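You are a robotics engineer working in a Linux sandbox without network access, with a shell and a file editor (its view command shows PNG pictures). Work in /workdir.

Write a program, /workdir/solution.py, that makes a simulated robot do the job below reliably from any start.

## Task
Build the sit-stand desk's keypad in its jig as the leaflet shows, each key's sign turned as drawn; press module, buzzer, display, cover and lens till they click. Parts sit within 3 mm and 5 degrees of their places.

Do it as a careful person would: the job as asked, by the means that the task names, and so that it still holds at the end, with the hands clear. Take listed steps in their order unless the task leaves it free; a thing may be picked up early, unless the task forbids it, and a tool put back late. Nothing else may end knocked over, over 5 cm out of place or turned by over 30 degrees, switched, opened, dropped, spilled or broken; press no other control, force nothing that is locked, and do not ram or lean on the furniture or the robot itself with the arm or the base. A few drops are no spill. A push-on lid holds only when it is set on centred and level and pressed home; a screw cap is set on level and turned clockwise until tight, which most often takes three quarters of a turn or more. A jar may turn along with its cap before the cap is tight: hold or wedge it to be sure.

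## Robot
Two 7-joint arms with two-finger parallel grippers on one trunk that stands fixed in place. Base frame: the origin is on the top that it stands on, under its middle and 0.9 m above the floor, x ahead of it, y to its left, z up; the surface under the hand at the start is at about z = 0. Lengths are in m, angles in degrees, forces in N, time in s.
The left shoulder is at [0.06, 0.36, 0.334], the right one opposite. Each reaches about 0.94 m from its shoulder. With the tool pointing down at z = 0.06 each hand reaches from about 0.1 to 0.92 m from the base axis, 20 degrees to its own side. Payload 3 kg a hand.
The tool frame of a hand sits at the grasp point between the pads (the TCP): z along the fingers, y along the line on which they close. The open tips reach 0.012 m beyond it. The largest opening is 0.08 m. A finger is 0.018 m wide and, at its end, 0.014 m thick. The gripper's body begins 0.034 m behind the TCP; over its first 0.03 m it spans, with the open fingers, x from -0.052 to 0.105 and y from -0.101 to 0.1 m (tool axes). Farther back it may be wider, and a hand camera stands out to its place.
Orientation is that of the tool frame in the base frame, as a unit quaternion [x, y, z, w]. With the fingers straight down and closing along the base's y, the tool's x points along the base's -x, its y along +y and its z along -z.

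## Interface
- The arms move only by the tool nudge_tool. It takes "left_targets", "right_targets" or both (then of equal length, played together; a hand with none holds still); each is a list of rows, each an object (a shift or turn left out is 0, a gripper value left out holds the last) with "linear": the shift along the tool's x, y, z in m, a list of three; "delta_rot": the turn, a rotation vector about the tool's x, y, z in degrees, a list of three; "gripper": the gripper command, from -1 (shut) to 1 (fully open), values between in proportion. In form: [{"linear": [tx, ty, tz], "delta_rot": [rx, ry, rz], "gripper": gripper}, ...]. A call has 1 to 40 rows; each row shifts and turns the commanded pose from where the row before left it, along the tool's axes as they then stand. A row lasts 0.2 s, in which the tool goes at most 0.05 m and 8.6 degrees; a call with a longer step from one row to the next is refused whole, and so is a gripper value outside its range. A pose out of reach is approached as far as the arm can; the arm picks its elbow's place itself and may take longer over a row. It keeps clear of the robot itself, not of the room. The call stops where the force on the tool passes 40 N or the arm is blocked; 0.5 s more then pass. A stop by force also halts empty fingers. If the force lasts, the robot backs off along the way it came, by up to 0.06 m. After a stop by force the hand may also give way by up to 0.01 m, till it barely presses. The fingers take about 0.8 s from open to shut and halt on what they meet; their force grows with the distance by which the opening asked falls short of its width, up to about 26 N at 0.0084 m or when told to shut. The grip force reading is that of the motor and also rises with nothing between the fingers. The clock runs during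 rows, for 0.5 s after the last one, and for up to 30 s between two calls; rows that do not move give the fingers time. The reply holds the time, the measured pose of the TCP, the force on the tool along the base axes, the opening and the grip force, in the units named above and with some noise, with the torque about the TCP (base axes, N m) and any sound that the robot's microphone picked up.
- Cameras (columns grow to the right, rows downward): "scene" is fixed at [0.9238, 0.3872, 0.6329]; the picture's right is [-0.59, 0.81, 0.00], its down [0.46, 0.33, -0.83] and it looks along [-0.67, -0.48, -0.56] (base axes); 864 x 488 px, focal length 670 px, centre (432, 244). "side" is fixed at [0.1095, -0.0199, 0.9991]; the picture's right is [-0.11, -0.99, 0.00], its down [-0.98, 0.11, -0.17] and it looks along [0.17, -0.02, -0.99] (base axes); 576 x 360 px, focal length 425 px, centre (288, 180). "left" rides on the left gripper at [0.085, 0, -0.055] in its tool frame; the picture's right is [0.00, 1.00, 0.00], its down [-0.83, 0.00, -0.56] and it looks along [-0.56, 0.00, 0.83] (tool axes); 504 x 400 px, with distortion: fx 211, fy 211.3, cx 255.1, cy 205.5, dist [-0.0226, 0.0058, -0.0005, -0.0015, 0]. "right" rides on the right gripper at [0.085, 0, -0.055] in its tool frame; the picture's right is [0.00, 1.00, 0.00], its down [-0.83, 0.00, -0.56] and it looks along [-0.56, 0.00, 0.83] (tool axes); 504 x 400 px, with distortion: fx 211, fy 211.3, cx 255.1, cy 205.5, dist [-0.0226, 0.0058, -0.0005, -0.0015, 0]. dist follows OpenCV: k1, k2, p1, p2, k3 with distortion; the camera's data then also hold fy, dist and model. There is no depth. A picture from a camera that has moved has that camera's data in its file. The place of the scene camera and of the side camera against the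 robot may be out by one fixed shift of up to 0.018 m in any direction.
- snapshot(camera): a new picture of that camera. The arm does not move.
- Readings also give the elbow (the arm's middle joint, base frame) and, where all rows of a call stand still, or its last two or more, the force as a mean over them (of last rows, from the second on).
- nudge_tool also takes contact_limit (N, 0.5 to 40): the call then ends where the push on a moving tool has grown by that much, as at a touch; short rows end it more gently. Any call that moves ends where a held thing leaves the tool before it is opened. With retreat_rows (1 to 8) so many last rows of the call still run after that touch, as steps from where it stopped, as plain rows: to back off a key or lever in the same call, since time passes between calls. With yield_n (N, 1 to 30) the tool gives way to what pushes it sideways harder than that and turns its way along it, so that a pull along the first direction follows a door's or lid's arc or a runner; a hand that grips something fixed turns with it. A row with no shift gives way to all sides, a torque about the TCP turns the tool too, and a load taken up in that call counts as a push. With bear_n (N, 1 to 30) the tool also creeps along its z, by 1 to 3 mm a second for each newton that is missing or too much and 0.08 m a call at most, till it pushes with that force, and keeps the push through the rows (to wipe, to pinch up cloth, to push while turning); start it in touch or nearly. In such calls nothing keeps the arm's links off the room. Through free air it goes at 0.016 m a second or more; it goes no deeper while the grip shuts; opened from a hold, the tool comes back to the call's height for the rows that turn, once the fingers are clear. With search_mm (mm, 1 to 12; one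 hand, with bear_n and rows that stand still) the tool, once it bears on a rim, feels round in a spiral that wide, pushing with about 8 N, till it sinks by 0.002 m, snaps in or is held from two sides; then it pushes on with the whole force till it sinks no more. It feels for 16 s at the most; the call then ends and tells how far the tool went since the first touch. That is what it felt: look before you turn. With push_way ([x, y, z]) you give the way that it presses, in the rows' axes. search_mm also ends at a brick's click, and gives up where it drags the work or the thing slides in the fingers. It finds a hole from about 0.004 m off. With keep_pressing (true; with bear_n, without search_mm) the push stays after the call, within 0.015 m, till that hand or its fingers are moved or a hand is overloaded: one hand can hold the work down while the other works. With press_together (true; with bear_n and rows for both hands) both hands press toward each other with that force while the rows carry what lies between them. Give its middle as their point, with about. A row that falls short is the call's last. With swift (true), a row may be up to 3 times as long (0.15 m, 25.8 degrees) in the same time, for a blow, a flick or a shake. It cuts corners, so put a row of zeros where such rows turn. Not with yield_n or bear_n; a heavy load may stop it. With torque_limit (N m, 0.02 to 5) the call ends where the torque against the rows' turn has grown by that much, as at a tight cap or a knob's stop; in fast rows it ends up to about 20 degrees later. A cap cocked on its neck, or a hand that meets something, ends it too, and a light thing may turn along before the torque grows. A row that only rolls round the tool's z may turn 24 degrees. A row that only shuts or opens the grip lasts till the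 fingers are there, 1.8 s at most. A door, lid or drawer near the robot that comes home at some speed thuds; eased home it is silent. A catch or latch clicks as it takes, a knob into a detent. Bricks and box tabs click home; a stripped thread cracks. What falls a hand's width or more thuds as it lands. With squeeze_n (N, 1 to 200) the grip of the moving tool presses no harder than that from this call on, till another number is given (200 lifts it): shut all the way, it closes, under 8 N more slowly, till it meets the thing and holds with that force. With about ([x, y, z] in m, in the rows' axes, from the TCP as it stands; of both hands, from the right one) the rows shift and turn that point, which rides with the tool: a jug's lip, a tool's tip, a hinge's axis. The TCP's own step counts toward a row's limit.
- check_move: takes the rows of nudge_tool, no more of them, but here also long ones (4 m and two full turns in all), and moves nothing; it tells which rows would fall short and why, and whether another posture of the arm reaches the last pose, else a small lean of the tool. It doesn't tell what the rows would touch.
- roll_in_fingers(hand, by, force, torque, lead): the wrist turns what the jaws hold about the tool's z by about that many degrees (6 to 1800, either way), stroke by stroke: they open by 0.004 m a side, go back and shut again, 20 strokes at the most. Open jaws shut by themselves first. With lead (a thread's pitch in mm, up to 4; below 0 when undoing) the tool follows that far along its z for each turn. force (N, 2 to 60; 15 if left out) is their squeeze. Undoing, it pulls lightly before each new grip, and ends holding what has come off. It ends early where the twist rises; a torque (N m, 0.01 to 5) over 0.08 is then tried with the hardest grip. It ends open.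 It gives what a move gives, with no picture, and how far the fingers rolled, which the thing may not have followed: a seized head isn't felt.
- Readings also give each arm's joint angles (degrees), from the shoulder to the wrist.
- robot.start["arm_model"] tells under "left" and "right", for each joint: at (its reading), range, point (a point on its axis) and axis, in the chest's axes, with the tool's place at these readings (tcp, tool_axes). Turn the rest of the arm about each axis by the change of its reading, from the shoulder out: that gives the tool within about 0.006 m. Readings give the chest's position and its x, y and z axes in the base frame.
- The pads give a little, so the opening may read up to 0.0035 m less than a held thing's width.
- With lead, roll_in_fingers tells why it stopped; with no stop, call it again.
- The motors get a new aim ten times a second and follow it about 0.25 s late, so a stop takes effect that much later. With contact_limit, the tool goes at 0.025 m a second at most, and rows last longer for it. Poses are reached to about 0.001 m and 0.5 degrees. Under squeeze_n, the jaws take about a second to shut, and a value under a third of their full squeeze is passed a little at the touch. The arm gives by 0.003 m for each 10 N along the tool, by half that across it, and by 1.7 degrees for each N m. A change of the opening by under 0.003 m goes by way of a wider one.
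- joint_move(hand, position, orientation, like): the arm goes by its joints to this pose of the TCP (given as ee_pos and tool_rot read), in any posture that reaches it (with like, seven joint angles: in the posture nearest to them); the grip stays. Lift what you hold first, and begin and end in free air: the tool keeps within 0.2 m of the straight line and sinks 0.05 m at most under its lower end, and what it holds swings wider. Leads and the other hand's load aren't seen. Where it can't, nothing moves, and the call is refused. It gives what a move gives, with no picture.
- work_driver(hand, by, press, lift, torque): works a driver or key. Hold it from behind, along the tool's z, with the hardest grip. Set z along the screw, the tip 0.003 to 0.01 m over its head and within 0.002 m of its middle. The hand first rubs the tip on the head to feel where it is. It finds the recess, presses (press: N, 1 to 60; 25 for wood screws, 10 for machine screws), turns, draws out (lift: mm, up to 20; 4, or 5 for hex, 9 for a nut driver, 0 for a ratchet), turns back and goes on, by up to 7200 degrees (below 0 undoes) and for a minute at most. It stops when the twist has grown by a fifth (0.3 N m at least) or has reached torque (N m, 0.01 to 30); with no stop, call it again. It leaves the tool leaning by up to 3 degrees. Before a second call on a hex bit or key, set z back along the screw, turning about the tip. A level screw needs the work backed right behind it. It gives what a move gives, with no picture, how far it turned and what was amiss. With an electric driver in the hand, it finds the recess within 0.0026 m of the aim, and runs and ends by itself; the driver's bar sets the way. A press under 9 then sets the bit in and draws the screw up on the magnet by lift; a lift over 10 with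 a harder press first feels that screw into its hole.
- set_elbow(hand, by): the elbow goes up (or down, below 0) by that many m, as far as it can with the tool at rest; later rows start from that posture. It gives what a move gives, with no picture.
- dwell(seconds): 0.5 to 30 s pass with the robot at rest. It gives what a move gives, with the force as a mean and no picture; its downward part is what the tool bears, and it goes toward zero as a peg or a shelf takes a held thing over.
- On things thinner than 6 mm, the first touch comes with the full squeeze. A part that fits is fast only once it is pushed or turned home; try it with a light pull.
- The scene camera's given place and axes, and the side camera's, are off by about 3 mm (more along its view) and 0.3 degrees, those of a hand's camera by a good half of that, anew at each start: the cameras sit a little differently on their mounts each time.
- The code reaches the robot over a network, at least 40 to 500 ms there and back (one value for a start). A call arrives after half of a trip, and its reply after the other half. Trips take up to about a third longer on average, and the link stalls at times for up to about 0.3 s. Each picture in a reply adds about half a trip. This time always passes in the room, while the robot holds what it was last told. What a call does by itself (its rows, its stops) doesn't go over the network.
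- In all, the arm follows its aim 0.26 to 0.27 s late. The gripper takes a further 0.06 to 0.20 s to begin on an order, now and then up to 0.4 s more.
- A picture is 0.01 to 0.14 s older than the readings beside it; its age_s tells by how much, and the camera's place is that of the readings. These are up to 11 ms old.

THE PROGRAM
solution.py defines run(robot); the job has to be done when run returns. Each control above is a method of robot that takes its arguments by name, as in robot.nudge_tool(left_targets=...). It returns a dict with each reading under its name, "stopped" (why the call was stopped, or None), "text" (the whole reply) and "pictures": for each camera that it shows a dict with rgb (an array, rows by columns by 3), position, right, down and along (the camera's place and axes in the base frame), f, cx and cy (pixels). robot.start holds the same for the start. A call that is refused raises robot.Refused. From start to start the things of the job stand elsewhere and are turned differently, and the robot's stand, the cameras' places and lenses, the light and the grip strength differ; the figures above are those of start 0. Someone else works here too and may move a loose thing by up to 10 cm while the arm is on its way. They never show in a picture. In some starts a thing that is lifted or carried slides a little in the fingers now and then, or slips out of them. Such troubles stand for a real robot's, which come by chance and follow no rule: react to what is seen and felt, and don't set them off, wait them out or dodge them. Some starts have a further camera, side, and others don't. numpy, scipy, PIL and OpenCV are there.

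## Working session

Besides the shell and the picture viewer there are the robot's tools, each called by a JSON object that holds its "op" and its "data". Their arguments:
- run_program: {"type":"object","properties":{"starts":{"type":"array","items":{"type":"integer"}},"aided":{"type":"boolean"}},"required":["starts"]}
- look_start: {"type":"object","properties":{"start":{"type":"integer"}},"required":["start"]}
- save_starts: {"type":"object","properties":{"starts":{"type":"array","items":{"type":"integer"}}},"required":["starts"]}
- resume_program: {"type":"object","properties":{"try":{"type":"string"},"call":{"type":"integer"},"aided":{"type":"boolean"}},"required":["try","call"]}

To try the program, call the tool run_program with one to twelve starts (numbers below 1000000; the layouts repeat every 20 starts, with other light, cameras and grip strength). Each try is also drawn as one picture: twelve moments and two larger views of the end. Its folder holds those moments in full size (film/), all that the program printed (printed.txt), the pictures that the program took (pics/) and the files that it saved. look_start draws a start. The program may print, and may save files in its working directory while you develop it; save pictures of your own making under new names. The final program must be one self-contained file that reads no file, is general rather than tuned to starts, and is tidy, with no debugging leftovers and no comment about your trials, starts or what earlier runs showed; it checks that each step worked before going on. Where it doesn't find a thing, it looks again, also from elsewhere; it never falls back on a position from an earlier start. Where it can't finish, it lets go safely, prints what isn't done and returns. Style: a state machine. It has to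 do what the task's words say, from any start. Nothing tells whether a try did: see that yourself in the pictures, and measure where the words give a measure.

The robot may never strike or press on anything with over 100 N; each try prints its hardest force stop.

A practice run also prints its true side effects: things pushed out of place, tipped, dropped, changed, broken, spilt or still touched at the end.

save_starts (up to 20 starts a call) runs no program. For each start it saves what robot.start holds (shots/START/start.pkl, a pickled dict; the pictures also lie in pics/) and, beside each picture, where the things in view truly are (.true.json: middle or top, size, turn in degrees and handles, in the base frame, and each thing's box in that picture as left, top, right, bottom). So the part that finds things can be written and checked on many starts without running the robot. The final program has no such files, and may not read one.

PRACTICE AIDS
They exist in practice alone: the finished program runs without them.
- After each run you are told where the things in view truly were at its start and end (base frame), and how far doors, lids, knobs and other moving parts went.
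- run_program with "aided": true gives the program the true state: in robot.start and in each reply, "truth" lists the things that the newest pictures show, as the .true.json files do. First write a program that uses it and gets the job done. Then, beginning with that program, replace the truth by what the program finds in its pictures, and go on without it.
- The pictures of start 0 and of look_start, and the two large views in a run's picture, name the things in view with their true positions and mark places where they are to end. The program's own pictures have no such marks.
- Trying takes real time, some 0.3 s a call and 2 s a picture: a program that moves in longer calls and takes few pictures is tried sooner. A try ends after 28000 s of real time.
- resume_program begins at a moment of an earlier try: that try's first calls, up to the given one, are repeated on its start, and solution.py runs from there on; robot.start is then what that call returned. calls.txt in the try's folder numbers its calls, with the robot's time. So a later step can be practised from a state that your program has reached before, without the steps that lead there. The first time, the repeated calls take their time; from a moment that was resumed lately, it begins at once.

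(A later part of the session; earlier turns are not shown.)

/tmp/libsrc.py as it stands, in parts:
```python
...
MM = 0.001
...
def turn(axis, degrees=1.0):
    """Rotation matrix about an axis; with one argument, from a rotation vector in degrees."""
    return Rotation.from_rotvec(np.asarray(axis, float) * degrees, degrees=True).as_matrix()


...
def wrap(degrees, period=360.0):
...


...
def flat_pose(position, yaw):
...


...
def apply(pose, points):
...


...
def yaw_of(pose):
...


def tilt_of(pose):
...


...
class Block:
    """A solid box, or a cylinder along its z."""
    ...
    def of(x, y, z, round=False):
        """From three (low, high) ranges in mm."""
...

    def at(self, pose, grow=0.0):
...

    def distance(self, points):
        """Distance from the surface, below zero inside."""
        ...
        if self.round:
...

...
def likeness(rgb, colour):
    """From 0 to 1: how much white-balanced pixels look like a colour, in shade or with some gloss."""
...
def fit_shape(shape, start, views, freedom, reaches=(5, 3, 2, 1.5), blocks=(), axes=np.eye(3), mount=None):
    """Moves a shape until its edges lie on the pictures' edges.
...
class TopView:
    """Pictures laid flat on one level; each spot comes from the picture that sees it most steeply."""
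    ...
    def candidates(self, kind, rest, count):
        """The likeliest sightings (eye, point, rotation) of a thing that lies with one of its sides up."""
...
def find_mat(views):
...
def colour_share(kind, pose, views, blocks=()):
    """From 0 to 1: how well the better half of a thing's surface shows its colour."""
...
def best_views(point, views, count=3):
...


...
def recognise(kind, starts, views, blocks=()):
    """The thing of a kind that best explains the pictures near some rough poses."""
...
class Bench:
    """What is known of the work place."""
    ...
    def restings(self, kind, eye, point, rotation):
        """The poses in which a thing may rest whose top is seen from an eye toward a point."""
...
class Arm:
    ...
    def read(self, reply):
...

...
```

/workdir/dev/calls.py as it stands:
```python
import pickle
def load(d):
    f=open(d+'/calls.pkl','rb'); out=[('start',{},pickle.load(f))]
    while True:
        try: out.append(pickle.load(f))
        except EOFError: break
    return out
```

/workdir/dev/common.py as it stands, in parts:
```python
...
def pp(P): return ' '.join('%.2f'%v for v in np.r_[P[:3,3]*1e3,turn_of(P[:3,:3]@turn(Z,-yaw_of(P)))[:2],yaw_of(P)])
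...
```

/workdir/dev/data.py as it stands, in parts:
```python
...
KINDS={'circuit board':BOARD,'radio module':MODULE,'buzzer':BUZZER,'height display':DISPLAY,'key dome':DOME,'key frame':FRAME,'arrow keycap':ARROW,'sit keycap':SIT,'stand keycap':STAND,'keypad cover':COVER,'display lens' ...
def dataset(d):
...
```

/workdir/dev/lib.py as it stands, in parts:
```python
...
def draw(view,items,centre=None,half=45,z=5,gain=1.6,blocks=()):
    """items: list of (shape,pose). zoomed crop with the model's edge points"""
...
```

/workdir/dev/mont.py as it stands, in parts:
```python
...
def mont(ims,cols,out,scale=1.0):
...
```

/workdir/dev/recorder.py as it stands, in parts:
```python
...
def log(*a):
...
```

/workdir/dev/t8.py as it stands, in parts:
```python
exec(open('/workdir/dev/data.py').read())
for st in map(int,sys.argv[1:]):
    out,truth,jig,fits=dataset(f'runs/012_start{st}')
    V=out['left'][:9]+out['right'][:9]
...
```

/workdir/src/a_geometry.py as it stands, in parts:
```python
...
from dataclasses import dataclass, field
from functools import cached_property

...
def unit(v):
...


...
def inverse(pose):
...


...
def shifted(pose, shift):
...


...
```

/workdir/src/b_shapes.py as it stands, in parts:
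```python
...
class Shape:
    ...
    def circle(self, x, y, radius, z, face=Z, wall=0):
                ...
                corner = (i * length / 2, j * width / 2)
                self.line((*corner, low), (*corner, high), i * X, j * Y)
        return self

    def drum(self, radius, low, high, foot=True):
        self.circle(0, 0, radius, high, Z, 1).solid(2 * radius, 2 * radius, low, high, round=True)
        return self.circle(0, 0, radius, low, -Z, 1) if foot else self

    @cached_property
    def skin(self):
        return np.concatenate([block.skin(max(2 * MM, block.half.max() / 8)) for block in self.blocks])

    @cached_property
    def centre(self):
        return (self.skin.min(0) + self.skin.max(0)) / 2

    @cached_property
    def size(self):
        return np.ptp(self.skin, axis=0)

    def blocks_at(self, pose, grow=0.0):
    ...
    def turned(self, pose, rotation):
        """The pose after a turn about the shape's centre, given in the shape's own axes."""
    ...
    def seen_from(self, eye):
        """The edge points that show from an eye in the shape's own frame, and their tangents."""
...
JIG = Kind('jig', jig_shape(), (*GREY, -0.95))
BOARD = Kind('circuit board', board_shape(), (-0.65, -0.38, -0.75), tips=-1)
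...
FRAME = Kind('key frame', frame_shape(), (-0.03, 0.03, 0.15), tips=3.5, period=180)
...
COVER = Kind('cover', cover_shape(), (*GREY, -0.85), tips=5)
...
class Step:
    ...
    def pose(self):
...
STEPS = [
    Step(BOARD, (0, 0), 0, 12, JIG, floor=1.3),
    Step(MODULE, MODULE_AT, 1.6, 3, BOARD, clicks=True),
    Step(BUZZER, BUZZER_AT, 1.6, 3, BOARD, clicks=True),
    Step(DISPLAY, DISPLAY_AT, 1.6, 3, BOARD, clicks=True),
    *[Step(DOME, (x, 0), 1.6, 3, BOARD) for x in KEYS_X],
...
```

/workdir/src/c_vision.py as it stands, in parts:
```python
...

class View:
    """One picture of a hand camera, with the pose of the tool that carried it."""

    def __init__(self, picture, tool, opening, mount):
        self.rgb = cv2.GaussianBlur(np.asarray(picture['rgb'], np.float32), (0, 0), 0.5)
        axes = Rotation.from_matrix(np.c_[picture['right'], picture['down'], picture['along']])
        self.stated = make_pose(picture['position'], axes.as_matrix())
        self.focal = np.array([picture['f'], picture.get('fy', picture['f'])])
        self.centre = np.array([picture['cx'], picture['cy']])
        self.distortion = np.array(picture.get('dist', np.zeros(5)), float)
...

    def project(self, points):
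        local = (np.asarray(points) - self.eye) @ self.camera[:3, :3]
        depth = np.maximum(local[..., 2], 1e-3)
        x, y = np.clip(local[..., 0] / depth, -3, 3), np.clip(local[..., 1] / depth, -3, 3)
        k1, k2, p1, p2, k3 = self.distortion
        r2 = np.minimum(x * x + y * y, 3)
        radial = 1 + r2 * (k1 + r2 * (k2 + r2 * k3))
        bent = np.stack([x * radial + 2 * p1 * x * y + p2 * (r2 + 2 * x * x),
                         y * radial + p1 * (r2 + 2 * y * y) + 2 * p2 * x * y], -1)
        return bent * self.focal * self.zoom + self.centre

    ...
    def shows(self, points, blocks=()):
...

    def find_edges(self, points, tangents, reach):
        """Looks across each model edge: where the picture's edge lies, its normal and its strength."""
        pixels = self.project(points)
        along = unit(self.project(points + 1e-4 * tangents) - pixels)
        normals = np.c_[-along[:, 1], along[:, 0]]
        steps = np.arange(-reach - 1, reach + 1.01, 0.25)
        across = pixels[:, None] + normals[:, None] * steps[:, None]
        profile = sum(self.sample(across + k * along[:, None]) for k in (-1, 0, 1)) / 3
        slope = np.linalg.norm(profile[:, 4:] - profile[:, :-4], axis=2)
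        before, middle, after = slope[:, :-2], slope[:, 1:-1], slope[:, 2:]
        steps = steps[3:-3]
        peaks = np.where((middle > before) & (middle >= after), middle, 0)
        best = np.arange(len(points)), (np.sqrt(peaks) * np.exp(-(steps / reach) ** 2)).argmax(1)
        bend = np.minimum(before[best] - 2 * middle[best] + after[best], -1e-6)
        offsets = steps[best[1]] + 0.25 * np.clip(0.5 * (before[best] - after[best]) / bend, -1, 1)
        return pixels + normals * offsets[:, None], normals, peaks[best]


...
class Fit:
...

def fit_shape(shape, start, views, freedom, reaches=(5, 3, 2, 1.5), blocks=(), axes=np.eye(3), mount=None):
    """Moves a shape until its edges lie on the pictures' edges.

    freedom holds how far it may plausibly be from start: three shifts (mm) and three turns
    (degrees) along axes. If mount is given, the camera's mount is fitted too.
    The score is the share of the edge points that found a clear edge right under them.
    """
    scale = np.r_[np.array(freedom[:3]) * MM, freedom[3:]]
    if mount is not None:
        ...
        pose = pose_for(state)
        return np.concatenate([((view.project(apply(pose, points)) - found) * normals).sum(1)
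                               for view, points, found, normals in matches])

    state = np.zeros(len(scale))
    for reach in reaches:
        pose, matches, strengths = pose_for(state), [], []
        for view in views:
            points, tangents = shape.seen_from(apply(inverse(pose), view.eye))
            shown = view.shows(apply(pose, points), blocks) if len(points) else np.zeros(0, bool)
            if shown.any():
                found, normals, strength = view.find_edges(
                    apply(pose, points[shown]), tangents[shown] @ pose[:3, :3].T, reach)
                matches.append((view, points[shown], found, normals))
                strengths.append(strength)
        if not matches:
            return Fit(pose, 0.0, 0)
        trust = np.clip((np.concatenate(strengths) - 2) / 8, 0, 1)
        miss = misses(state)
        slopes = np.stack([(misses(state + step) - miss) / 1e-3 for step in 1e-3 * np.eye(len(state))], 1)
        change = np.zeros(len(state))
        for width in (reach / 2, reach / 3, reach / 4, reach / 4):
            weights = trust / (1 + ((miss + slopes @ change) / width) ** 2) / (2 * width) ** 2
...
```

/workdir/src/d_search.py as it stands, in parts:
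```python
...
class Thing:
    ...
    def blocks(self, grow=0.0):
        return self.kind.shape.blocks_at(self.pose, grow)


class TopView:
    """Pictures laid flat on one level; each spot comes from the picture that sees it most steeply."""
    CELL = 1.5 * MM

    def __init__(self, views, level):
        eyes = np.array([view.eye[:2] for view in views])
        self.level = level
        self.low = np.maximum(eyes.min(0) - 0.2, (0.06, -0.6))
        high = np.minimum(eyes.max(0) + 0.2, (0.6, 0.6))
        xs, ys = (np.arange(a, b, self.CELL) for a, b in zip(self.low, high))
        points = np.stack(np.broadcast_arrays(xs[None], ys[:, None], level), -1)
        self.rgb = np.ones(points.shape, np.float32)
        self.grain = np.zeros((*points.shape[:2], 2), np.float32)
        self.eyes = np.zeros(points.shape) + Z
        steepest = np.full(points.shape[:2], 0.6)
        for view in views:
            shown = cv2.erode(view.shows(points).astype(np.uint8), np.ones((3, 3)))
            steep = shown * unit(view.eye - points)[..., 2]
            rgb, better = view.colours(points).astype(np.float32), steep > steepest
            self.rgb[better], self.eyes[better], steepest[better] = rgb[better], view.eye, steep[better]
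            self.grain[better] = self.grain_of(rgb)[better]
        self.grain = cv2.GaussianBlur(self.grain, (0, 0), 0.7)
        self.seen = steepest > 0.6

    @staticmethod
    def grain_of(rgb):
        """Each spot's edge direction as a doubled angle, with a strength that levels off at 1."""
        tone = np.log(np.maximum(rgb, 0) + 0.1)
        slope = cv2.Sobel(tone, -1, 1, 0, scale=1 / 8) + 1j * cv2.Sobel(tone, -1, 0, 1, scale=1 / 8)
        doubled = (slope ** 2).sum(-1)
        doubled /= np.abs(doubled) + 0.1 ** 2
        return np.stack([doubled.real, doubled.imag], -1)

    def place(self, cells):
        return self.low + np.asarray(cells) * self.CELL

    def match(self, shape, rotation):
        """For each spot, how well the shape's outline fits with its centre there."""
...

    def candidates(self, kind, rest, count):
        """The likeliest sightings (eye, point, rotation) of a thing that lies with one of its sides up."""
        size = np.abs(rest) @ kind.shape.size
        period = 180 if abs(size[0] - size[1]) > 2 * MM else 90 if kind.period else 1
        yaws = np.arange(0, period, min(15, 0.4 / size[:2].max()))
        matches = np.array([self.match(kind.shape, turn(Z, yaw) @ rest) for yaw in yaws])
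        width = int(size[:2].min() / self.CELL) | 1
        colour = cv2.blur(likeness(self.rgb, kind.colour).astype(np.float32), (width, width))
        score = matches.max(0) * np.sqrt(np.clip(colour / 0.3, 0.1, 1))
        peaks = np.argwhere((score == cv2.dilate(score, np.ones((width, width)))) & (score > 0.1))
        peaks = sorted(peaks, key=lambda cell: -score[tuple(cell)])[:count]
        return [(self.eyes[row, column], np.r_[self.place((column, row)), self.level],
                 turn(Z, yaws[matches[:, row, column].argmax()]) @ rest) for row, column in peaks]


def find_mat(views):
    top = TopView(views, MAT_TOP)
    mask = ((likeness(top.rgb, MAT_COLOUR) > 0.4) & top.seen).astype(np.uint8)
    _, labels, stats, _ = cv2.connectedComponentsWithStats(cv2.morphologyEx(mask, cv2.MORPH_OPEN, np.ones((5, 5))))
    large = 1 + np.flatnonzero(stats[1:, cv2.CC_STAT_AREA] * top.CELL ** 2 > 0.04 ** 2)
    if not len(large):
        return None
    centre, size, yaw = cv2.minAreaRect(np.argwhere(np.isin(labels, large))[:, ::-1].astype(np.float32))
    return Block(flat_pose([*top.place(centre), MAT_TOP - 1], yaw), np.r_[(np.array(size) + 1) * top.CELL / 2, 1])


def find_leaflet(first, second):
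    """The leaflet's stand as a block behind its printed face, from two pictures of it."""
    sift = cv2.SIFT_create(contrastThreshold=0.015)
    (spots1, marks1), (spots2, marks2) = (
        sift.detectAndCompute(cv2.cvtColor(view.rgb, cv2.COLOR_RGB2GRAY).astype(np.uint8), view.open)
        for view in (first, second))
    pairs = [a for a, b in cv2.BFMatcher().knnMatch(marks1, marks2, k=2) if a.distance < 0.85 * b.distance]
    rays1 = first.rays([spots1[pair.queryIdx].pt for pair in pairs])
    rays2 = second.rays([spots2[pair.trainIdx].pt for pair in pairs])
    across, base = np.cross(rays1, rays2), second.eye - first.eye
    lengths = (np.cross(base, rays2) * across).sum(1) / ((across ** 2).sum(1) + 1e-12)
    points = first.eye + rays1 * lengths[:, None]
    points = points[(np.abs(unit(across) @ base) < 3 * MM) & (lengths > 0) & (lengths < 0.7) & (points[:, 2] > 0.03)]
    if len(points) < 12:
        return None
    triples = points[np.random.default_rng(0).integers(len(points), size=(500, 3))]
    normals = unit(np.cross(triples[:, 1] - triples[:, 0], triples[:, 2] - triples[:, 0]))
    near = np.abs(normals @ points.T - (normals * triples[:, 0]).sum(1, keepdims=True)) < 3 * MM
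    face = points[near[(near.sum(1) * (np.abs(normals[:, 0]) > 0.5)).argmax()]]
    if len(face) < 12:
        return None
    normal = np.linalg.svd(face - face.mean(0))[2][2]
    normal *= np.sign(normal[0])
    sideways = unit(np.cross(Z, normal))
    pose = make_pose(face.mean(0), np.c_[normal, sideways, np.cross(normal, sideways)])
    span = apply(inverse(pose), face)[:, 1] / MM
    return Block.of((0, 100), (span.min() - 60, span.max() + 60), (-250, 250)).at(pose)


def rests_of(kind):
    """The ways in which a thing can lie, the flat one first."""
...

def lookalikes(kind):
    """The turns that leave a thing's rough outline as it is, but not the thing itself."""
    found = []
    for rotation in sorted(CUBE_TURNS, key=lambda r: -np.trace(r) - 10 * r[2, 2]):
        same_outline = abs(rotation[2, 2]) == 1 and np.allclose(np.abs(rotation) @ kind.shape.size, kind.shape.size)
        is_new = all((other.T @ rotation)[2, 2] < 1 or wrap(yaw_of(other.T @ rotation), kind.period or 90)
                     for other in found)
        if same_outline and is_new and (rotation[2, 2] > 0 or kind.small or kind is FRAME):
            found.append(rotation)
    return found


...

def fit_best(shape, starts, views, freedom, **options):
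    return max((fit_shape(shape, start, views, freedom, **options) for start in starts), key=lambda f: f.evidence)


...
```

```bash
cd /workdir && cat > dev/t9.py <<'E'
exec(open('/workdir/dev/data.py').read())
st=int(sys.argv[1])
out,truth,jig,fits=dataset(f'runs/012_start{st}')
V=out['left'][:9]+out['right'][:9]
B=Bench(); B.mat=find_mat(V); top=TopView(V,0.017)
Zm=2.6
im=cv2.resize(np.clip(top.rgb[:,:,::-1]*170,0,255).astype(np.uint8),None,fx=Zm,fy=Zm,interpolation=cv2.INTER_CUBIC)
im=np.ascontiguousarray(im.transpose(1,0,2)[::-1,::-1])
def px(p):
    c=(p[:2]-top.low)/top.CELL*Zm
    return int(im.shape[1]-c[1]),int(im.shape[0]-c[0])
for name in sys.argv[2:]:
    k=globals()[name]
    for ci,(eye,pt,rot) in enumerate(top.candidates(k,np.eye(3),5)):
        th=recognise(k,B.restings(k,eye,pt,rot),best_views(pt,V))
        print(name,ci,pt.round(3),round(yaw_of(rot)),pp(th.pose),round(th.score,2))
        cv2.circle(im,px(pt),3,(0,0,255),-1); cv2.putText(im,f'{name[:3]}{ci}',px(pt),0,0.5,(0,255,255),1)
cv2.imwrite('v/a.png',im[:,200:-100])
E
python3 dev/t9.py 24 BOARD MODULE DISPLAY ARROW SIT
```

```text
BOARD 0 [0.429 0.127 0.017] 89 429.59 126.77 17.36 -0.18 0.70 90.13 0.65
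BOARD 1 [0.429 0.092 0.017] 89 429.63 92.77 17.71 -0.50 0.79 90.08 0.52
BOARD 2 [0.43  0.16  0.017] 89 429.51 160.72 17.41 0.09 2.23 90.28 0.6
BOARD 3 [0.426 0.196 0.017] 101 425.79 195.14 16.14 1.75 -1.24 100.63 0.27
BOARD 4 [0.42  0.229 0.017] 115 419.60 228.98 12.45 -0.34 7.83 113.35 0.22
MODULE 0 [ 0.568 -0.095  0.017] 0 574.86 -97.60 -0.34 -11.64 -1.97 -7.37 0.27
MODULE 1 [0.338 0.067 0.017] 105 337.95 65.94 13.68 91.43 -145.03 131.99 0.28
MODULE 2 [0.351 0.035 0.017] 120 354.16 34.01 21.46 -42.84 -153.39 37.03 0.35
MODULE 3 [ 0.333 -0.145  0.017] 90 332.79 -146.40 9.22 -13.68 11.70 91.50 0.42
MODULE 4 [0.363 0.008 0.017] 120 363.77 10.81 20.65 142.64 -90.70 -178.64 0.33
DISPLAY 0 [0.576 0.007 0.017] 70 577.89 6.06 13.12 71.29 160.88 58.44 0.46
DISPLAY 1 [ 0.25  -0.044  0.017] 0 253.00 -44.04 16.33 -176.77 16.24 -10.64 0.54
DISPLAY 2 [ 0.564 -0.095  0.017] 87 568.95 -96.54 10.93 -100.48 142.48 159.35 0.37
DISPLAY 3 [0.573 0.214 0.017] 79 577.79 215.20 0.26 4.36 -2.45 79.99 0.38
DISPLAY 4 [0.372 0.368 0.017] 87 371.57 367.02 6.34 -16.02 1.98 86.03 0.7
ARROW 0 [0.345 0.035 0.017] 30 346.20 35.20 21.85 -86.01 -142.73 -174.76 0.34
ARROW 1 [ 0.277 -0.365  0.017] 45 276.96 -364.62 1.45 -0.08 -0.11 -50.77 0.73
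ARROW 2 [0.358 0.004 0.017] 30 358.92 3.87 20.95 27.74 -174.23 175.27 0.4
ARROW 3 [0.332 0.067 0.017] 30 333.38 66.82 23.63 -166.40 -58.03 16.61 0.33
ARROW 4 [0.372 0.359 0.017] 0 371.45 357.57 5.46 -23.33 1.21 86.03 0.56
SIT 0 [0.347 0.035 0.017] 30 345.40 35.11 20.03 -12.84 -171.09 58.77 0.33
SIT 1 [ 0.327 -0.142  0.017] 0 331.70 -140.18 7.98 -6.79 -1.23 1.57 0.35
SIT 2 [0.358 0.004 0.017] 15 359.37 4.10 21.10 53.21 -160.24 -76.91 0.34
SIT 3 [0.333 0.067 0.017] 30 333.46 66.57 23.72 -163.62 -61.93 -70.75 0.29
SIT 4 [0.32  0.097 0.017] 30 316.79 96.60 22.66 -163.65 -51.37 -170.22 0.19
```

View /workdir/v/a.png

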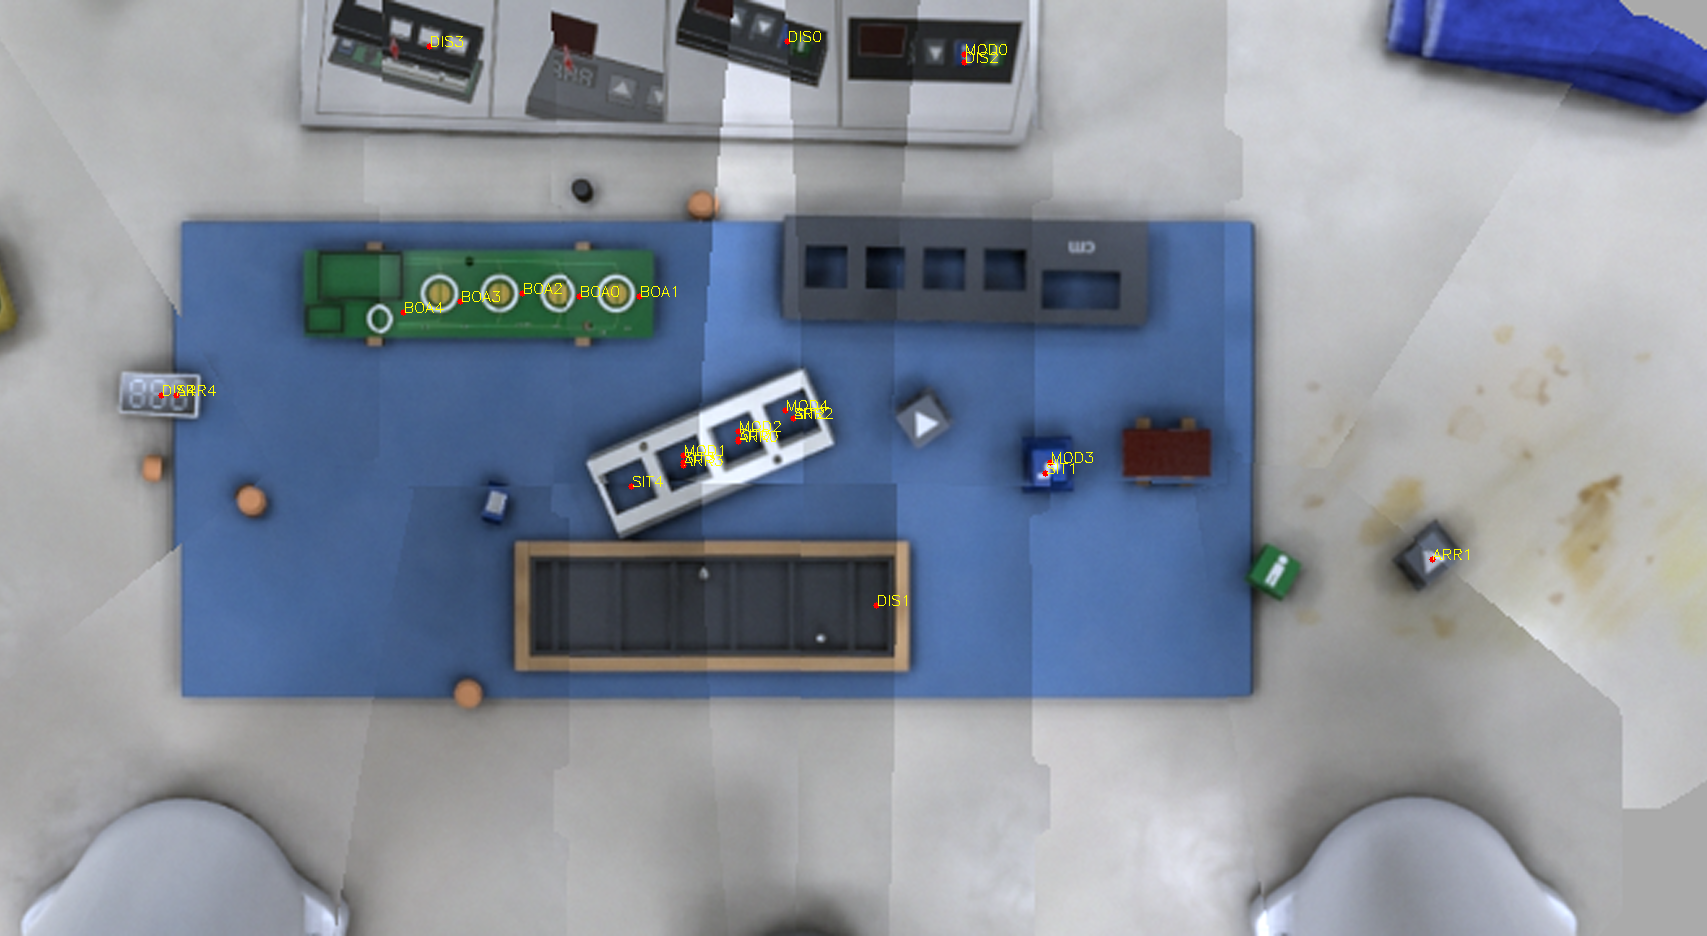

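```bash
cd /workdir && python3 - <<'E'
s=open('src/d_search.py').read()
a=s.index("    def candidates(self"); b=s.index("def find_mat")
s=s[:a]+'''    def candidates(self, kind, rest, count, taken=()):
        """The likeliest sightings (eye, point, rotation) of a thing that lies with one of its sides up."""
        size = np.abs(rest) @ kind.shape.size
        if abs(size[0] - size[1]) > 2 * MM:
            period = 180 if kind.small else kind.period
        else:
            period = 90 if kind.period else 1
        yaws = np.arange(0, period, min(15, 0.4 / size[:2].max()))
        matches = np.array([self.match(kind.shape, turn(Z, yaw) @ rest) for yaw in yaws])
        width = int(size[:2].min() / self.CELL) | 1
        colour = cv2.blur(likeness(self.rgb, kind.colour).astype(np.float32), (width, width))
        score = matches.max(0) * np.sqrt(np.clip(colour / 0.3, 0.1, 1))
        for block in taken:
            outline = (block.skin(0.01)[:, :2] - self.low) / self.CELL
            cv2.fillConvexPoly(score, cv2.convexHull(outline.round().astype(np.int32)), 0)
        peaks = np.argwhere((score == cv2.dilate(score, np.ones((width, width)))) & (score > 0.08))
        peaks = sorted(peaks, key=lambda cell: -score[tuple(cell)])[:count]
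        return [(self.eyes[row, column], np.r_[self.place((column, row)), self.level],
                 turn(Z, yaws[matches[:, row, column].argmax()]) @ rest) for row, column in peaks]


'''+s[b:]
s=s.replace('''    return Block.of((0, 100), (span.min() - 60, span.max() + 60), (-250, 250)).at(pose)''','''    foot = -pose[2, 3] / pose[2, 2] / MM
    return Block.of((0, 100), (span.min() - 60, span.max() + 60), (foot, foot + 320)).at(pose)''')
open('src/d_search.py','w').write(s)
E
cat >> src/e_bench.py <<'E'

    def search(self, kinds, views, top, taken):
        """Looks for one more thing for each entry of kinds, away from the taken blocks; adds those found."""
        guesses = []
        for kind in dict.fromkeys(kinds):
            for rest in rests_of(kind):
                for eye, point, rotation in top.candidates(kind, rest, kinds.count(kind) + 1 + 2 * kind.small, taken):
                    near = best_views(point, views)
                    if near:
                        guesses.append(recognise(kind, self.restings(kind, eye, point, rotation), near))
        wanted = list(kinds)
        for guess in sorted(guesses, key=lambda g: -g.score):
            if guess.score > 0.4 and guess.kind in wanted and not any(guess.overlaps(thing) for thing in self.loose):
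                wanted.remove(guess.kind)
                self.loose.append(guess)
        return guesses
E
python3 - <<'E'
s=open('/workdir/src/d_search.py').read()
s=s.replace('''        return self.kind.shape.blocks_at(self.pose, grow)
''','''        return self.kind.shape.blocks_at(self.pose, grow)

    def overlaps(self, other):
        points = apply(self.pose, self.kind.shape.skin)
        return min(block.distance(np.r_[points, [self.centre]]).min() for block in other.blocks()) < -2.5 * MM
''')
open('/workdir/src/d_search.py','w').write(s)
E
cat > dev/t8.py <<'E'
exec(open('/workdir/dev/data.py').read())
for st in map(int,sys.argv[1:]):
    out,truth,jig,fits=dataset(f'runs/012_start{st}')
    V=out['left'][:9]+out['right'][:9]
    B=Bench(); B.mat=find_mat(V); t0=time.time(); top=TopView(V,0.017)
    L=[o for o in truth if 'leaflet' in o['name']][0]
    leaf=Block.of((-210,210),(-97,97),(0,260)).at(flat_pose([*L['centre'][:2],0],L['yaw']))
    print('start',st)
    G=[]
    for kinds in ([JIG],[BOARD,COVER,FRAME],[s.kind for s in STEPS if s.kind.small]):
        G+=B.search(kinds,V,top,[leaf]+[b for t in B.loose for b in t.blocks()])
    for name,k in [('keypad shell',JIG)]+list(KINDS.items()):
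        T=[o for o in truth if o['name']==name]; res=[]
        for th in G:
            if th.kind is not k: continue
            o=min(T,key=lambda o:np.linalg.norm(th.centre-o['centre'])); d=np.linalg.norm(th.centre-o['centre'])
            if th in B.loose:
                dy=wrap(yaw_of(th.pose)-o['yaw'],k.period or 1) if k is not JIG else 0
                bad=d>0.003 or abs(tilt_of(th.pose)-o['tilt'])>9 or (abs(dy)>5 and o['tilt']<60)
                res.append((th.score,f"*{th.score:.2f}"+(f"(BAD d{d*1e3:.1f} t{tilt_of(th.pose):.0f}/{o['tilt']} y{dy:.0f})" if bad else '')))
            elif d>0.008: res.append((th.score,f'{th.score:.2f}'))
        print('  %s:'%k.name,' '.join(r for _,r in sorted(res)[::-1][:len(T)+1]),'MISSING' if sum(t.kind is k for t in B.loose)<len(T) else '',end=';')
    print(round(time.time()-t0))
E
python3 dev/t8.py 24 33 22 25 > /tmp/a.txt & python3 dev/t8.py 27 34 37 > /tmp/b.txt; wait; cat /tmp/a.txt /tmp/b.txt
```

```text
start 24
  jig: *0.93 0.40 ;  circuit board: *0.85 0.65 ;  radio module: *0.48(BAD d1.2 t20/0 y-1) 0.45 ;  buzzer: *0.73(BAD d0.7 t168/180 y0) 0.54 ;  display: *0.70 0.41 ;  key dome: *0.80 *0.72 *0.69 *0.64 0.43 ;  key frame: *0.88 0.63 ;  arrow key: *0.73 *0.68 0.56 ;  sit key: 0.23 0.20 MISSING;  stand key: *0.65 0.34 ;  cover: *0.75 0.58 ;  lens: *0.66 0.28 ;28
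start 33
  jig: *0.94 0.43 ;  circuit board: *0.88 0.80 ;  radio module: *0.58(BAD d2.3 t89/0 y86) 0.44 ;  buzzer: *0.81 0.61 ;  display: *0.66 0.48 ;  key dome: *0.80 *0.79 *0.77 *0.74 0.40 ;  key frame: *0.86 0.57 ;  arrow key: *0.80 *0.71 0.59 ;  sit key: *0.65 0.20 ;  stand key: *0.70 0.26 ;  cover: *0.77 0.18 ;  lens: *0.72 0.32 ;25
start 22
  jig: *0.88 0.46 ;  circuit board: *0.87 0.74 ;  radio module: *0.82 0.55 ;  buzzer: *0.82 0.63 ;  display: *0.86 0.51 ;  key dome: *0.87 *0.78 *0.74(BAD d1.5 t168/180 y0) *0.72 0.38 ;  key frame: *0.91 0.59 ;  arrow key: *0.74 0.67 0.65 ;  sit key: *0.79 0.25 ;  stand key: *0.80 0.32 ;  cover: *0.82 0.15 ;  lens: *0.78 0.36 ;25
start 25
  jig: *0.81 0.47 ;  circuit board: *0.88 0.71 ;  radio module: 0.43 0.43 MISSING;  buzzer: *0.80 0.65 ;  display: *0.86 0.48 ;  key dome: *0.87 *0.79 *0.76 *0.71 0.47 ;  key frame: *0.90 0.56 ;  arrow key: *0.73 *0.66 0.56 ;  sit key: *0.68 0.34 ;  stand key: *0.68 0.38 ;  cover: *0.78 0.23 ;  lens: *0.63 0.27 ;26
start 27
  jig: *0.86 0.27 ;  circuit board: *0.88 0.62 ;  radio module: *0.56(BAD d2.8 t91/0 y88) 0.45 ;  buzzer: *0.84 0.62 ;  display: *0.75 0.46 ;  key dome: *0.79 *0.78 *0.72 *0.66 0.29 ;  key frame: *0.94 0.61 ;  arrow key: *0.77 0.57 0.55 ;  sit key: *0.71 0.38 ;  stand key: *0.73 0.30 ;  cover: *0.66 0.53 ;  lens: *0.71 0.31 ;27
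start 34
  jig: *0.90 0.30 ;  circuit board: *0.86 0.64 ;  radio module: 0.52 0.46 ;  buzzer: *0.72 0.62 ;  display: *0.60 0.38 ;  key dome: *0.70 *0.64 *0.63 *0.59 0.31 ;  key frame: *0.85 0.59 ;  arrow key: *0.80 *0.66 0.47 ;  sit key: *0.73 0.35 ;  stand key: *0.74 0.31 ;  cover: *0.62 0.50 ;  lens: *0.74(BAD d4.4 t178/0 y-15) 0.30 ;25
start 37
  jig: *0.85 0.34 ;  circuit board: *0.76 0.64 ;  radio module: 0.44 0.40 MISSING;  buzzer: *0.77 0.51 ;  display: *0.61 0.57 ;  key dome: *0.82(BAD d1.6 t178/0 y0) *0.79(BAD d0.5 t170/180 y-0) *0.74 *0.69 0.33 ;  key frame: *0.89 0.63 ;  arrow key: *0.74 *0.73 0.61 ;  sit key: *0.72 0.24 ;  stand key: *0.67 0.26 ;  cover: *0.69 0.19 ;  lens: *0.78(BAD d3.8 t177/0 y-16) 0.24 ;27
```

```bash
cd /workdir && cat > dev/t10.py <<'E'
exec(open('/workdir/dev/data.py').read())
ims=[]
name=sys.argv[1]; k=KINDS[name]
for st in map(int,sys.argv[2:]):
    out,truth,jig,fits=dataset(f'runs/012_start{st}')
    V=out['left'][:9]+out['right'][:9]
    o=[o for o in truth if o['name']==name][0]
    P=flat_pose([*o['centre'][:2],o['foot_top_z'][0]+0.001],o['yaw'])
    vs=best_views(P[:3,3],V)
    f=fit_shape(k.shape,P,vs,(2,2,2,3,3,3),reaches=(3,2,1.5))
    print(st,o['tilt'],pp(P),'|',pp(f.pose),round(f.score,2),round(colour_share(k,f.pose,vs),2))
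    for v in vs:
        ims.append(lab(draw(v,[(None,f.pose)],half=18,z=6),str(st))); ims.append(draw(v,[(k.shape,f.pose)],half=18,z=6))
mont(ims,6,'v/a.png',1)
E
python3 dev/t10.py 'radio module' 24 25 27 33 34 37
```

```text
24 0 309.00 175.00 9.00 0.00 0.00 -16.00 | 308.26 174.51 9.04 -0.67 1.46 -15.63 0.7 0.54
25 0 488.00 201.00 1.00 0.00 0.00 59.00 | 487.50 201.08 1.18 -0.94 0.77 59.34 0.84 0.54
27 0 267.00 351.00 9.00 0.00 0.00 152.00 | 267.01 350.92 9.04 -0.25 -0.06 151.64 0.7 0.7
33 0 156.00 299.00 9.00 0.00 0.00 -146.00 | 156.27 298.41 9.83 0.19 -0.09 -146.07 0.75 0.6
34 0 421.00 336.00 9.00 0.00 0.00 165.00 | 420.91 335.36 8.93 -2.51 -0.60 164.34 0.69 0.57
37 0 485.00 -25.00 1.00 0.00 0.00 -85.00 | 485.56 -25.34 0.40 -0.60 -0.37 -84.29 0.75 0.45
```

View /workdir/v/a.png

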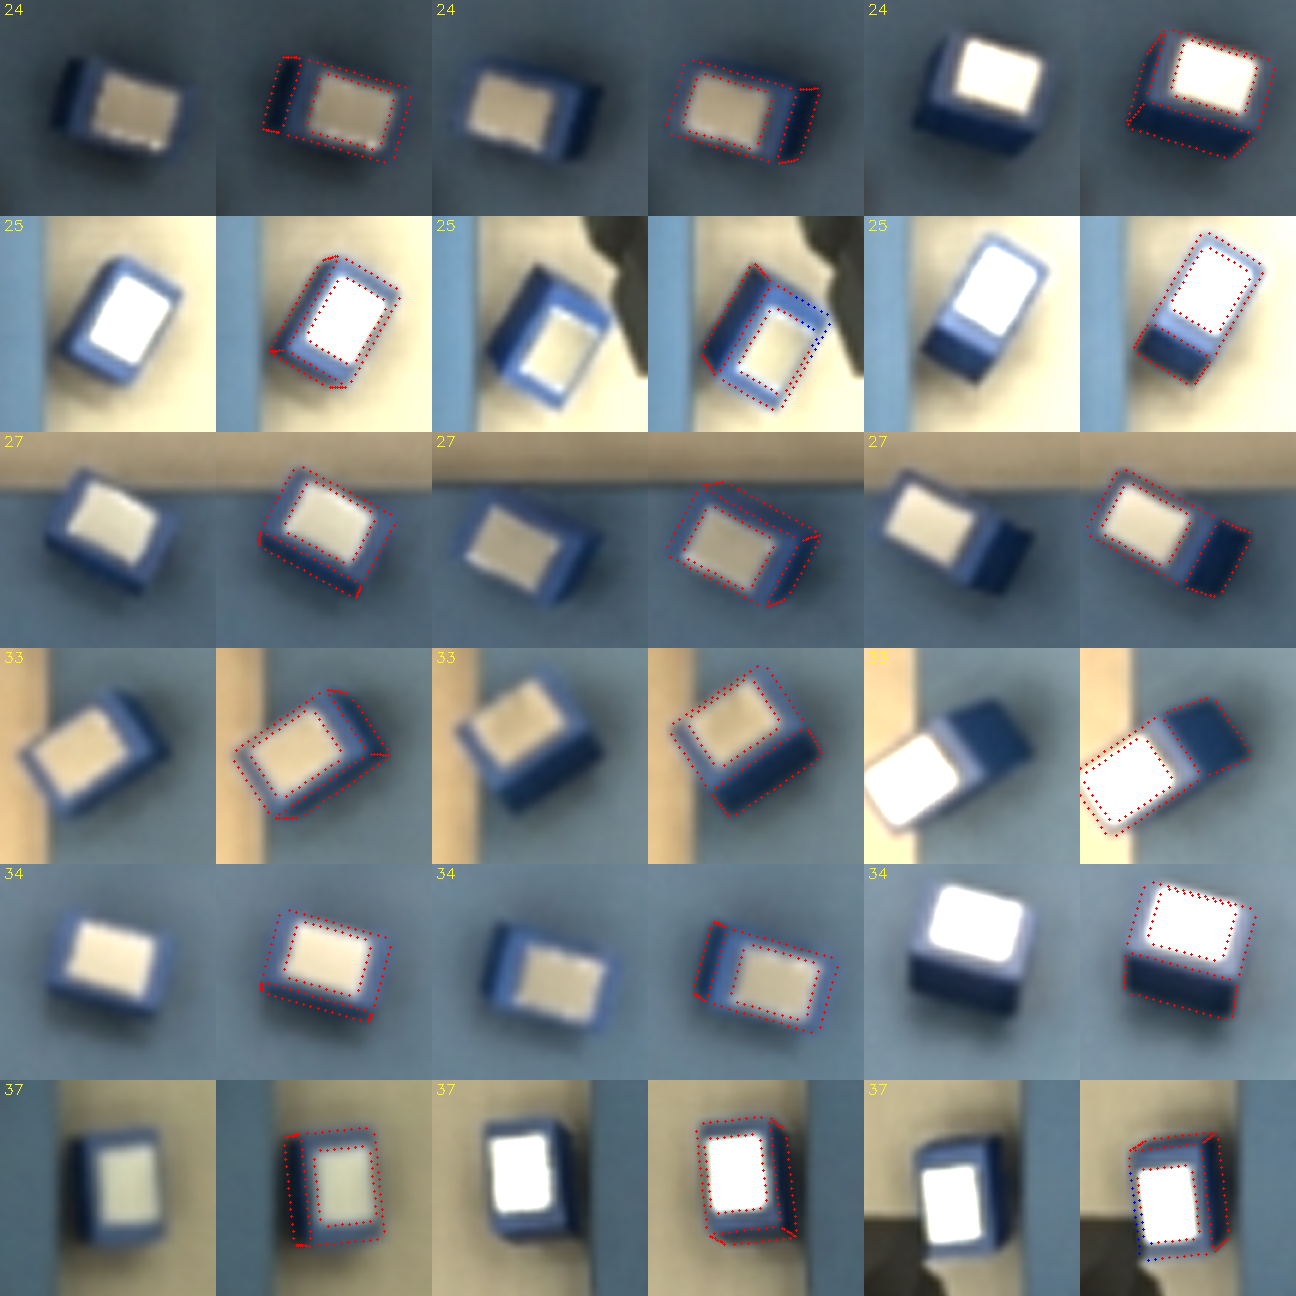

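```bash
cd /workdir && python3 - <<'E'
s=open('src/c_vision.py').read()
s=s.replace('''class View:
    """One picture''','''def grain_of(rgb, faint):
    """Each spot's edge direction as a doubled angle, with a strength that levels off at 1."""
    tone = np.log(np.maximum(rgb, 0) + 0.1).astype(np.float32)
    slope = cv2.Sobel(tone, -1, 1, 0, scale=1 / 8) + 1j * cv2.Sobel(tone, -1, 0, 1, scale=1 / 8)
    doubled = (slope ** 2).sum(-1)
    doubled /= np.abs(doubled) + faint ** 2
    return np.stack([doubled.real, doubled.imag], -1)


class View:
    """One picture''')
s=s.replace('''    def project(self, points):''','''    @cached_property
    def grain(self):
        return grain_of(self.rgb / self.mount.white, 0.12)

    def project(self, points):''')
s=s.replace('''    def find_edges(self, points, tangents, reach):
        """Looks across each model edge: where the picture's edge lies, its normal and its strength."""
        pixels = self.project(points)
        along = unit(self.project(points + 1e-4 * tangents) - pixels)
        normals''','''    def outline(self, shape, pose, blocks):
        """A shape's edge points that show in the picture, their pixels and the way the edges run there."""
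        points, tangents = shape.seen_from(apply(inverse(pose), self.eye))
        shown = self.shows(apply(pose, points), blocks)
        pixels = self.project(apply(pose, points[shown]))
        return points[shown], pixels, unit(self.project(apply(pose, (points + 1e-4 * tangents)[shown])) - pixels)

    def find_edges(self, pixels, along, reach):
        """Looks across each model edge: where the picture's edge lies, its normal and its strength."""
        normals''')
s=s.replace("best = np.arange(len(points)),","best = np.arange(len(pixels)),")
s=s.replace('''            points, tangents = shape.seen_from(apply(inverse(pose), view.eye))
            shown = view.shows(apply(pose, points), blocks) if len(points) else np.zeros(0, bool)
            if shown.any():
                found, normals, strength = view.find_edges(
                    apply(pose, points[shown]), tangents[shown] @ pose[:3, :3].T, reach)
                matches.append((view, points[shown], found, normals))
''','''            points, pixels, along = view.outline(shape, pose, blocks)
            if len(points):
                found, normals, strength = view.find_edges(pixels, along, reach)
                matches.append((view, points, found, normals))
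''')
s=s.replace('''def fit_shape(''','''def slide(shape, start, views, reach, blocks=(), axes=(X, Y)):
    """Tries all shifts along two axes up to a reach, for where the pictures' edges run most like the shape's."""
    centre = apply(start, shape.centre)
    step = min(np.linalg.norm(view.eye - centre) / view.focal[0] for view in views)
    ticks = np.linspace(-reach, reach, 2 * int(reach / step) + 1)
    shifts = np.stack(np.meshgrid(ticks, ticks), -1).reshape(-1, 2) @ axes
    total, count = np.zeros(len(shifts)), 0
    for view in views:
        _, pixels, along = view.outline(shape, start, blocks)
        if len(pixels):
            moved = pixels + (view.project(centre + shifts) - view.project(centre))[:, None]
            doubled = -(along @ [1, 1j]) ** 2
            grain = cv2.remap(view.grain, moved.astype(np.float32), None, cv2.INTER_LINEAR)
            total += grain.reshape(len(shifts), -1) @ np.c_[doubled.real, doubled.imag].ravel()
            count += len(pixels)
    return Fit(shifted(start, shifts[total.argmax()]), total.max() / max(count, 1), count)


def fit_shape(''')
open('src/c_vision.py','w').write(s)
s=open('src/d_search.py').read()
a=s.index("    @staticmethod\n    def grain_of"); b=s.index("    def place(self")
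s=s[:a]+s[b:]
s=s.replace("self.grain_of(rgb)[better]","grain_of(rgb, 0.1)[better]")
a=s.index("def fit_best(")
s=s[:a]+'''def recognise(kind, starts, views, blocks=(), reach=6 * MM):
    """The thing of a kind that best explains the pictures near some rough poses."""
    shape, fits = kind.shape, []
    slid = [slide(shape, shape.turned(start, rotation), views, reach, blocks)
            for start in starts for rotation in lookalikes(kind)]
    for rough in sorted(slid, key=lambda fit: -fit.evidence)[:6]:
        flat = np.abs(rough.pose[2, :3]).max() > 0.998
        freedom = (2, 2, 0.3, 0.7, 0.7, 6) if flat else (2, 2, 1.5, 6, 6, 6)
        fits.append(fit_shape(shape, rough.pose, views, freedom, (3, 2, 1.5), blocks))
    fit = max(fits, key=lambda fit: fit.evidence)
    fit = fit_shape(shape, fit.pose, views, (1, 1, 1, 3, 3, 3), (2, 1.5), blocks)
    return Thing(kind, fit.pose, fit.score * min(1.0, 0.3 + 1.4 * colour_share(kind, fit.pose, views, blocks)))
'''
s=s.replace("def lookalikes(kind):","@cache\ndef lookalikes(kind):")
open('src/d_search.py','w').write(s)
s=open('src/a_geometry.py').read()
s=s.replace("from functools import cached_property","from functools import cache, cached_property")
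open('src/a_geometry.py','w').write(s)
E
export OMP_NUM_THREADS=1 OPENBLAS_NUM_THREADS=1; python3 dev/t8.py 24 33 22 25 > /tmp/a.txt & python3 dev/t8.py 27 34 37 > /tmp/b.txt; wait; cat /tmp/a.txt /tmp/b.txt
```

```text
start 24
  jig: *0.93 0.36 ;  circuit board: *0.85 0.65 ;  radio module: *0.70 0.40 ;  buzzer: *0.73 0.52 ;  display: *0.71 0.41 ;  key dome: *0.80 *0.73 *0.70 *0.65 0.19 ;  key frame: *0.88 0.63 ;  arrow key: *0.73 *0.68 0.53 ;  sit key: *0.63 0.22 ;  stand key: *0.65 0.26 ;  cover: *0.75 0.58 ;  lens: *0.66 0.28 ;27
start 33
  jig: *0.94 0.33 ;  circuit board: *0.88 0.80 ;  radio module: *0.77 0.44 ;  buzzer: *0.80 0.55 ;  display: *0.66 0.42 ;  key dome: *0.79 *0.79 *0.77 *0.75 0.37 ;  key frame: *0.86 0.57 ;  arrow key: *0.80 *0.71 0.57 ;  sit key: *0.65 0.26 ;  stand key: *0.70 0.43 ;  cover: *0.78 0.24 ;  lens: *0.72 0.39 ;25
start 22
  jig: *0.88 0.36 ;  circuit board: *0.87 0.74 ;  radio module: *0.82 0.48 ;  buzzer: *0.83 0.54 ;  display: *0.89 0.43 ;  key dome: *0.88 *0.78 *0.76 *0.71 0.45 ;  key frame: *0.91 0.59 ;  arrow key: *0.76 *0.74 0.60 ;  sit key: *0.79 0.25 ;  stand key: *0.80 0.37 ;  cover: *0.82 0.18 ;  lens: *0.78 0.39 ;24
start 25
  jig: *0.81 0.43 ;  circuit board: *0.88 0.71 ;  radio module: *0.44(BAD d532.1 t77/0 y-66) 0.42 ;  buzzer: *0.80 0.64 ;  display: *0.86 0.46 ;  key dome: *0.86 *0.79 *0.76 *0.72 0.23 ;  key frame: *0.90 0.56 ;  arrow key: *0.73 *0.66 0.56 ;  sit key: *0.68 0.34 ;  stand key: *0.68 0.36 ;  cover: *0.78 0.19 ;  lens: *0.63 0.26 ;23
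start 27
  jig: *0.86 0.31 ;  circuit board: *0.88 0.62 ;  radio module: *0.61(BAD d3.4 t106/0 y89) 0.40 ;  buzzer: *0.84 0.64 ;  display: *0.70 0.44 ;  key dome: *0.79 *0.77 *0.72 *0.66 0.17 ;  key frame: *0.94 0.61 ;  arrow key: *0.77 *0.70 0.58 ;  sit key: *0.71 0.26 ;  stand key: *0.74 0.32 ;  cover: *0.66 0.53 ;  lens: *0.71 0.29 ;27
start 34
  jig: *0.90 0.31 ;  circuit board: *0.86 0.64 ;  radio module: 0.52 0.50 ;  buzzer: *0.71 0.58 ;  display: *0.59 0.34 ;  key dome: *0.70 *0.65 *0.63 *0.59 0.26 ;  key frame: *0.85 0.59 ;  arrow key: *0.80 *0.65 0.51 ;  sit key: *0.73 0.35 ;  stand key: *0.74 0.27 ;  cover: *0.62 0.50 ;  lens: *0.74 0.27 ;25
start 37
  jig: *0.85 0.34 ;  circuit board: *0.76 0.64 ;  radio module: *0.50(BAD d2.6 t71/0 y-6) 0.46 ;  buzzer: *0.77 0.54 ;  display: *0.62 0.58 ;  key dome: *0.79 *0.73 *0.66 *0.64 0.39 ;  key frame: *0.89 0.63 ;  arrow key: *0.74 *0.73 0.58 ;  sit key: *0.72 0.23 ;  stand key: *0.67 0.26 ;  cover: *0.69 0.13 ;  lens: *0.76 0.27 ;25
```

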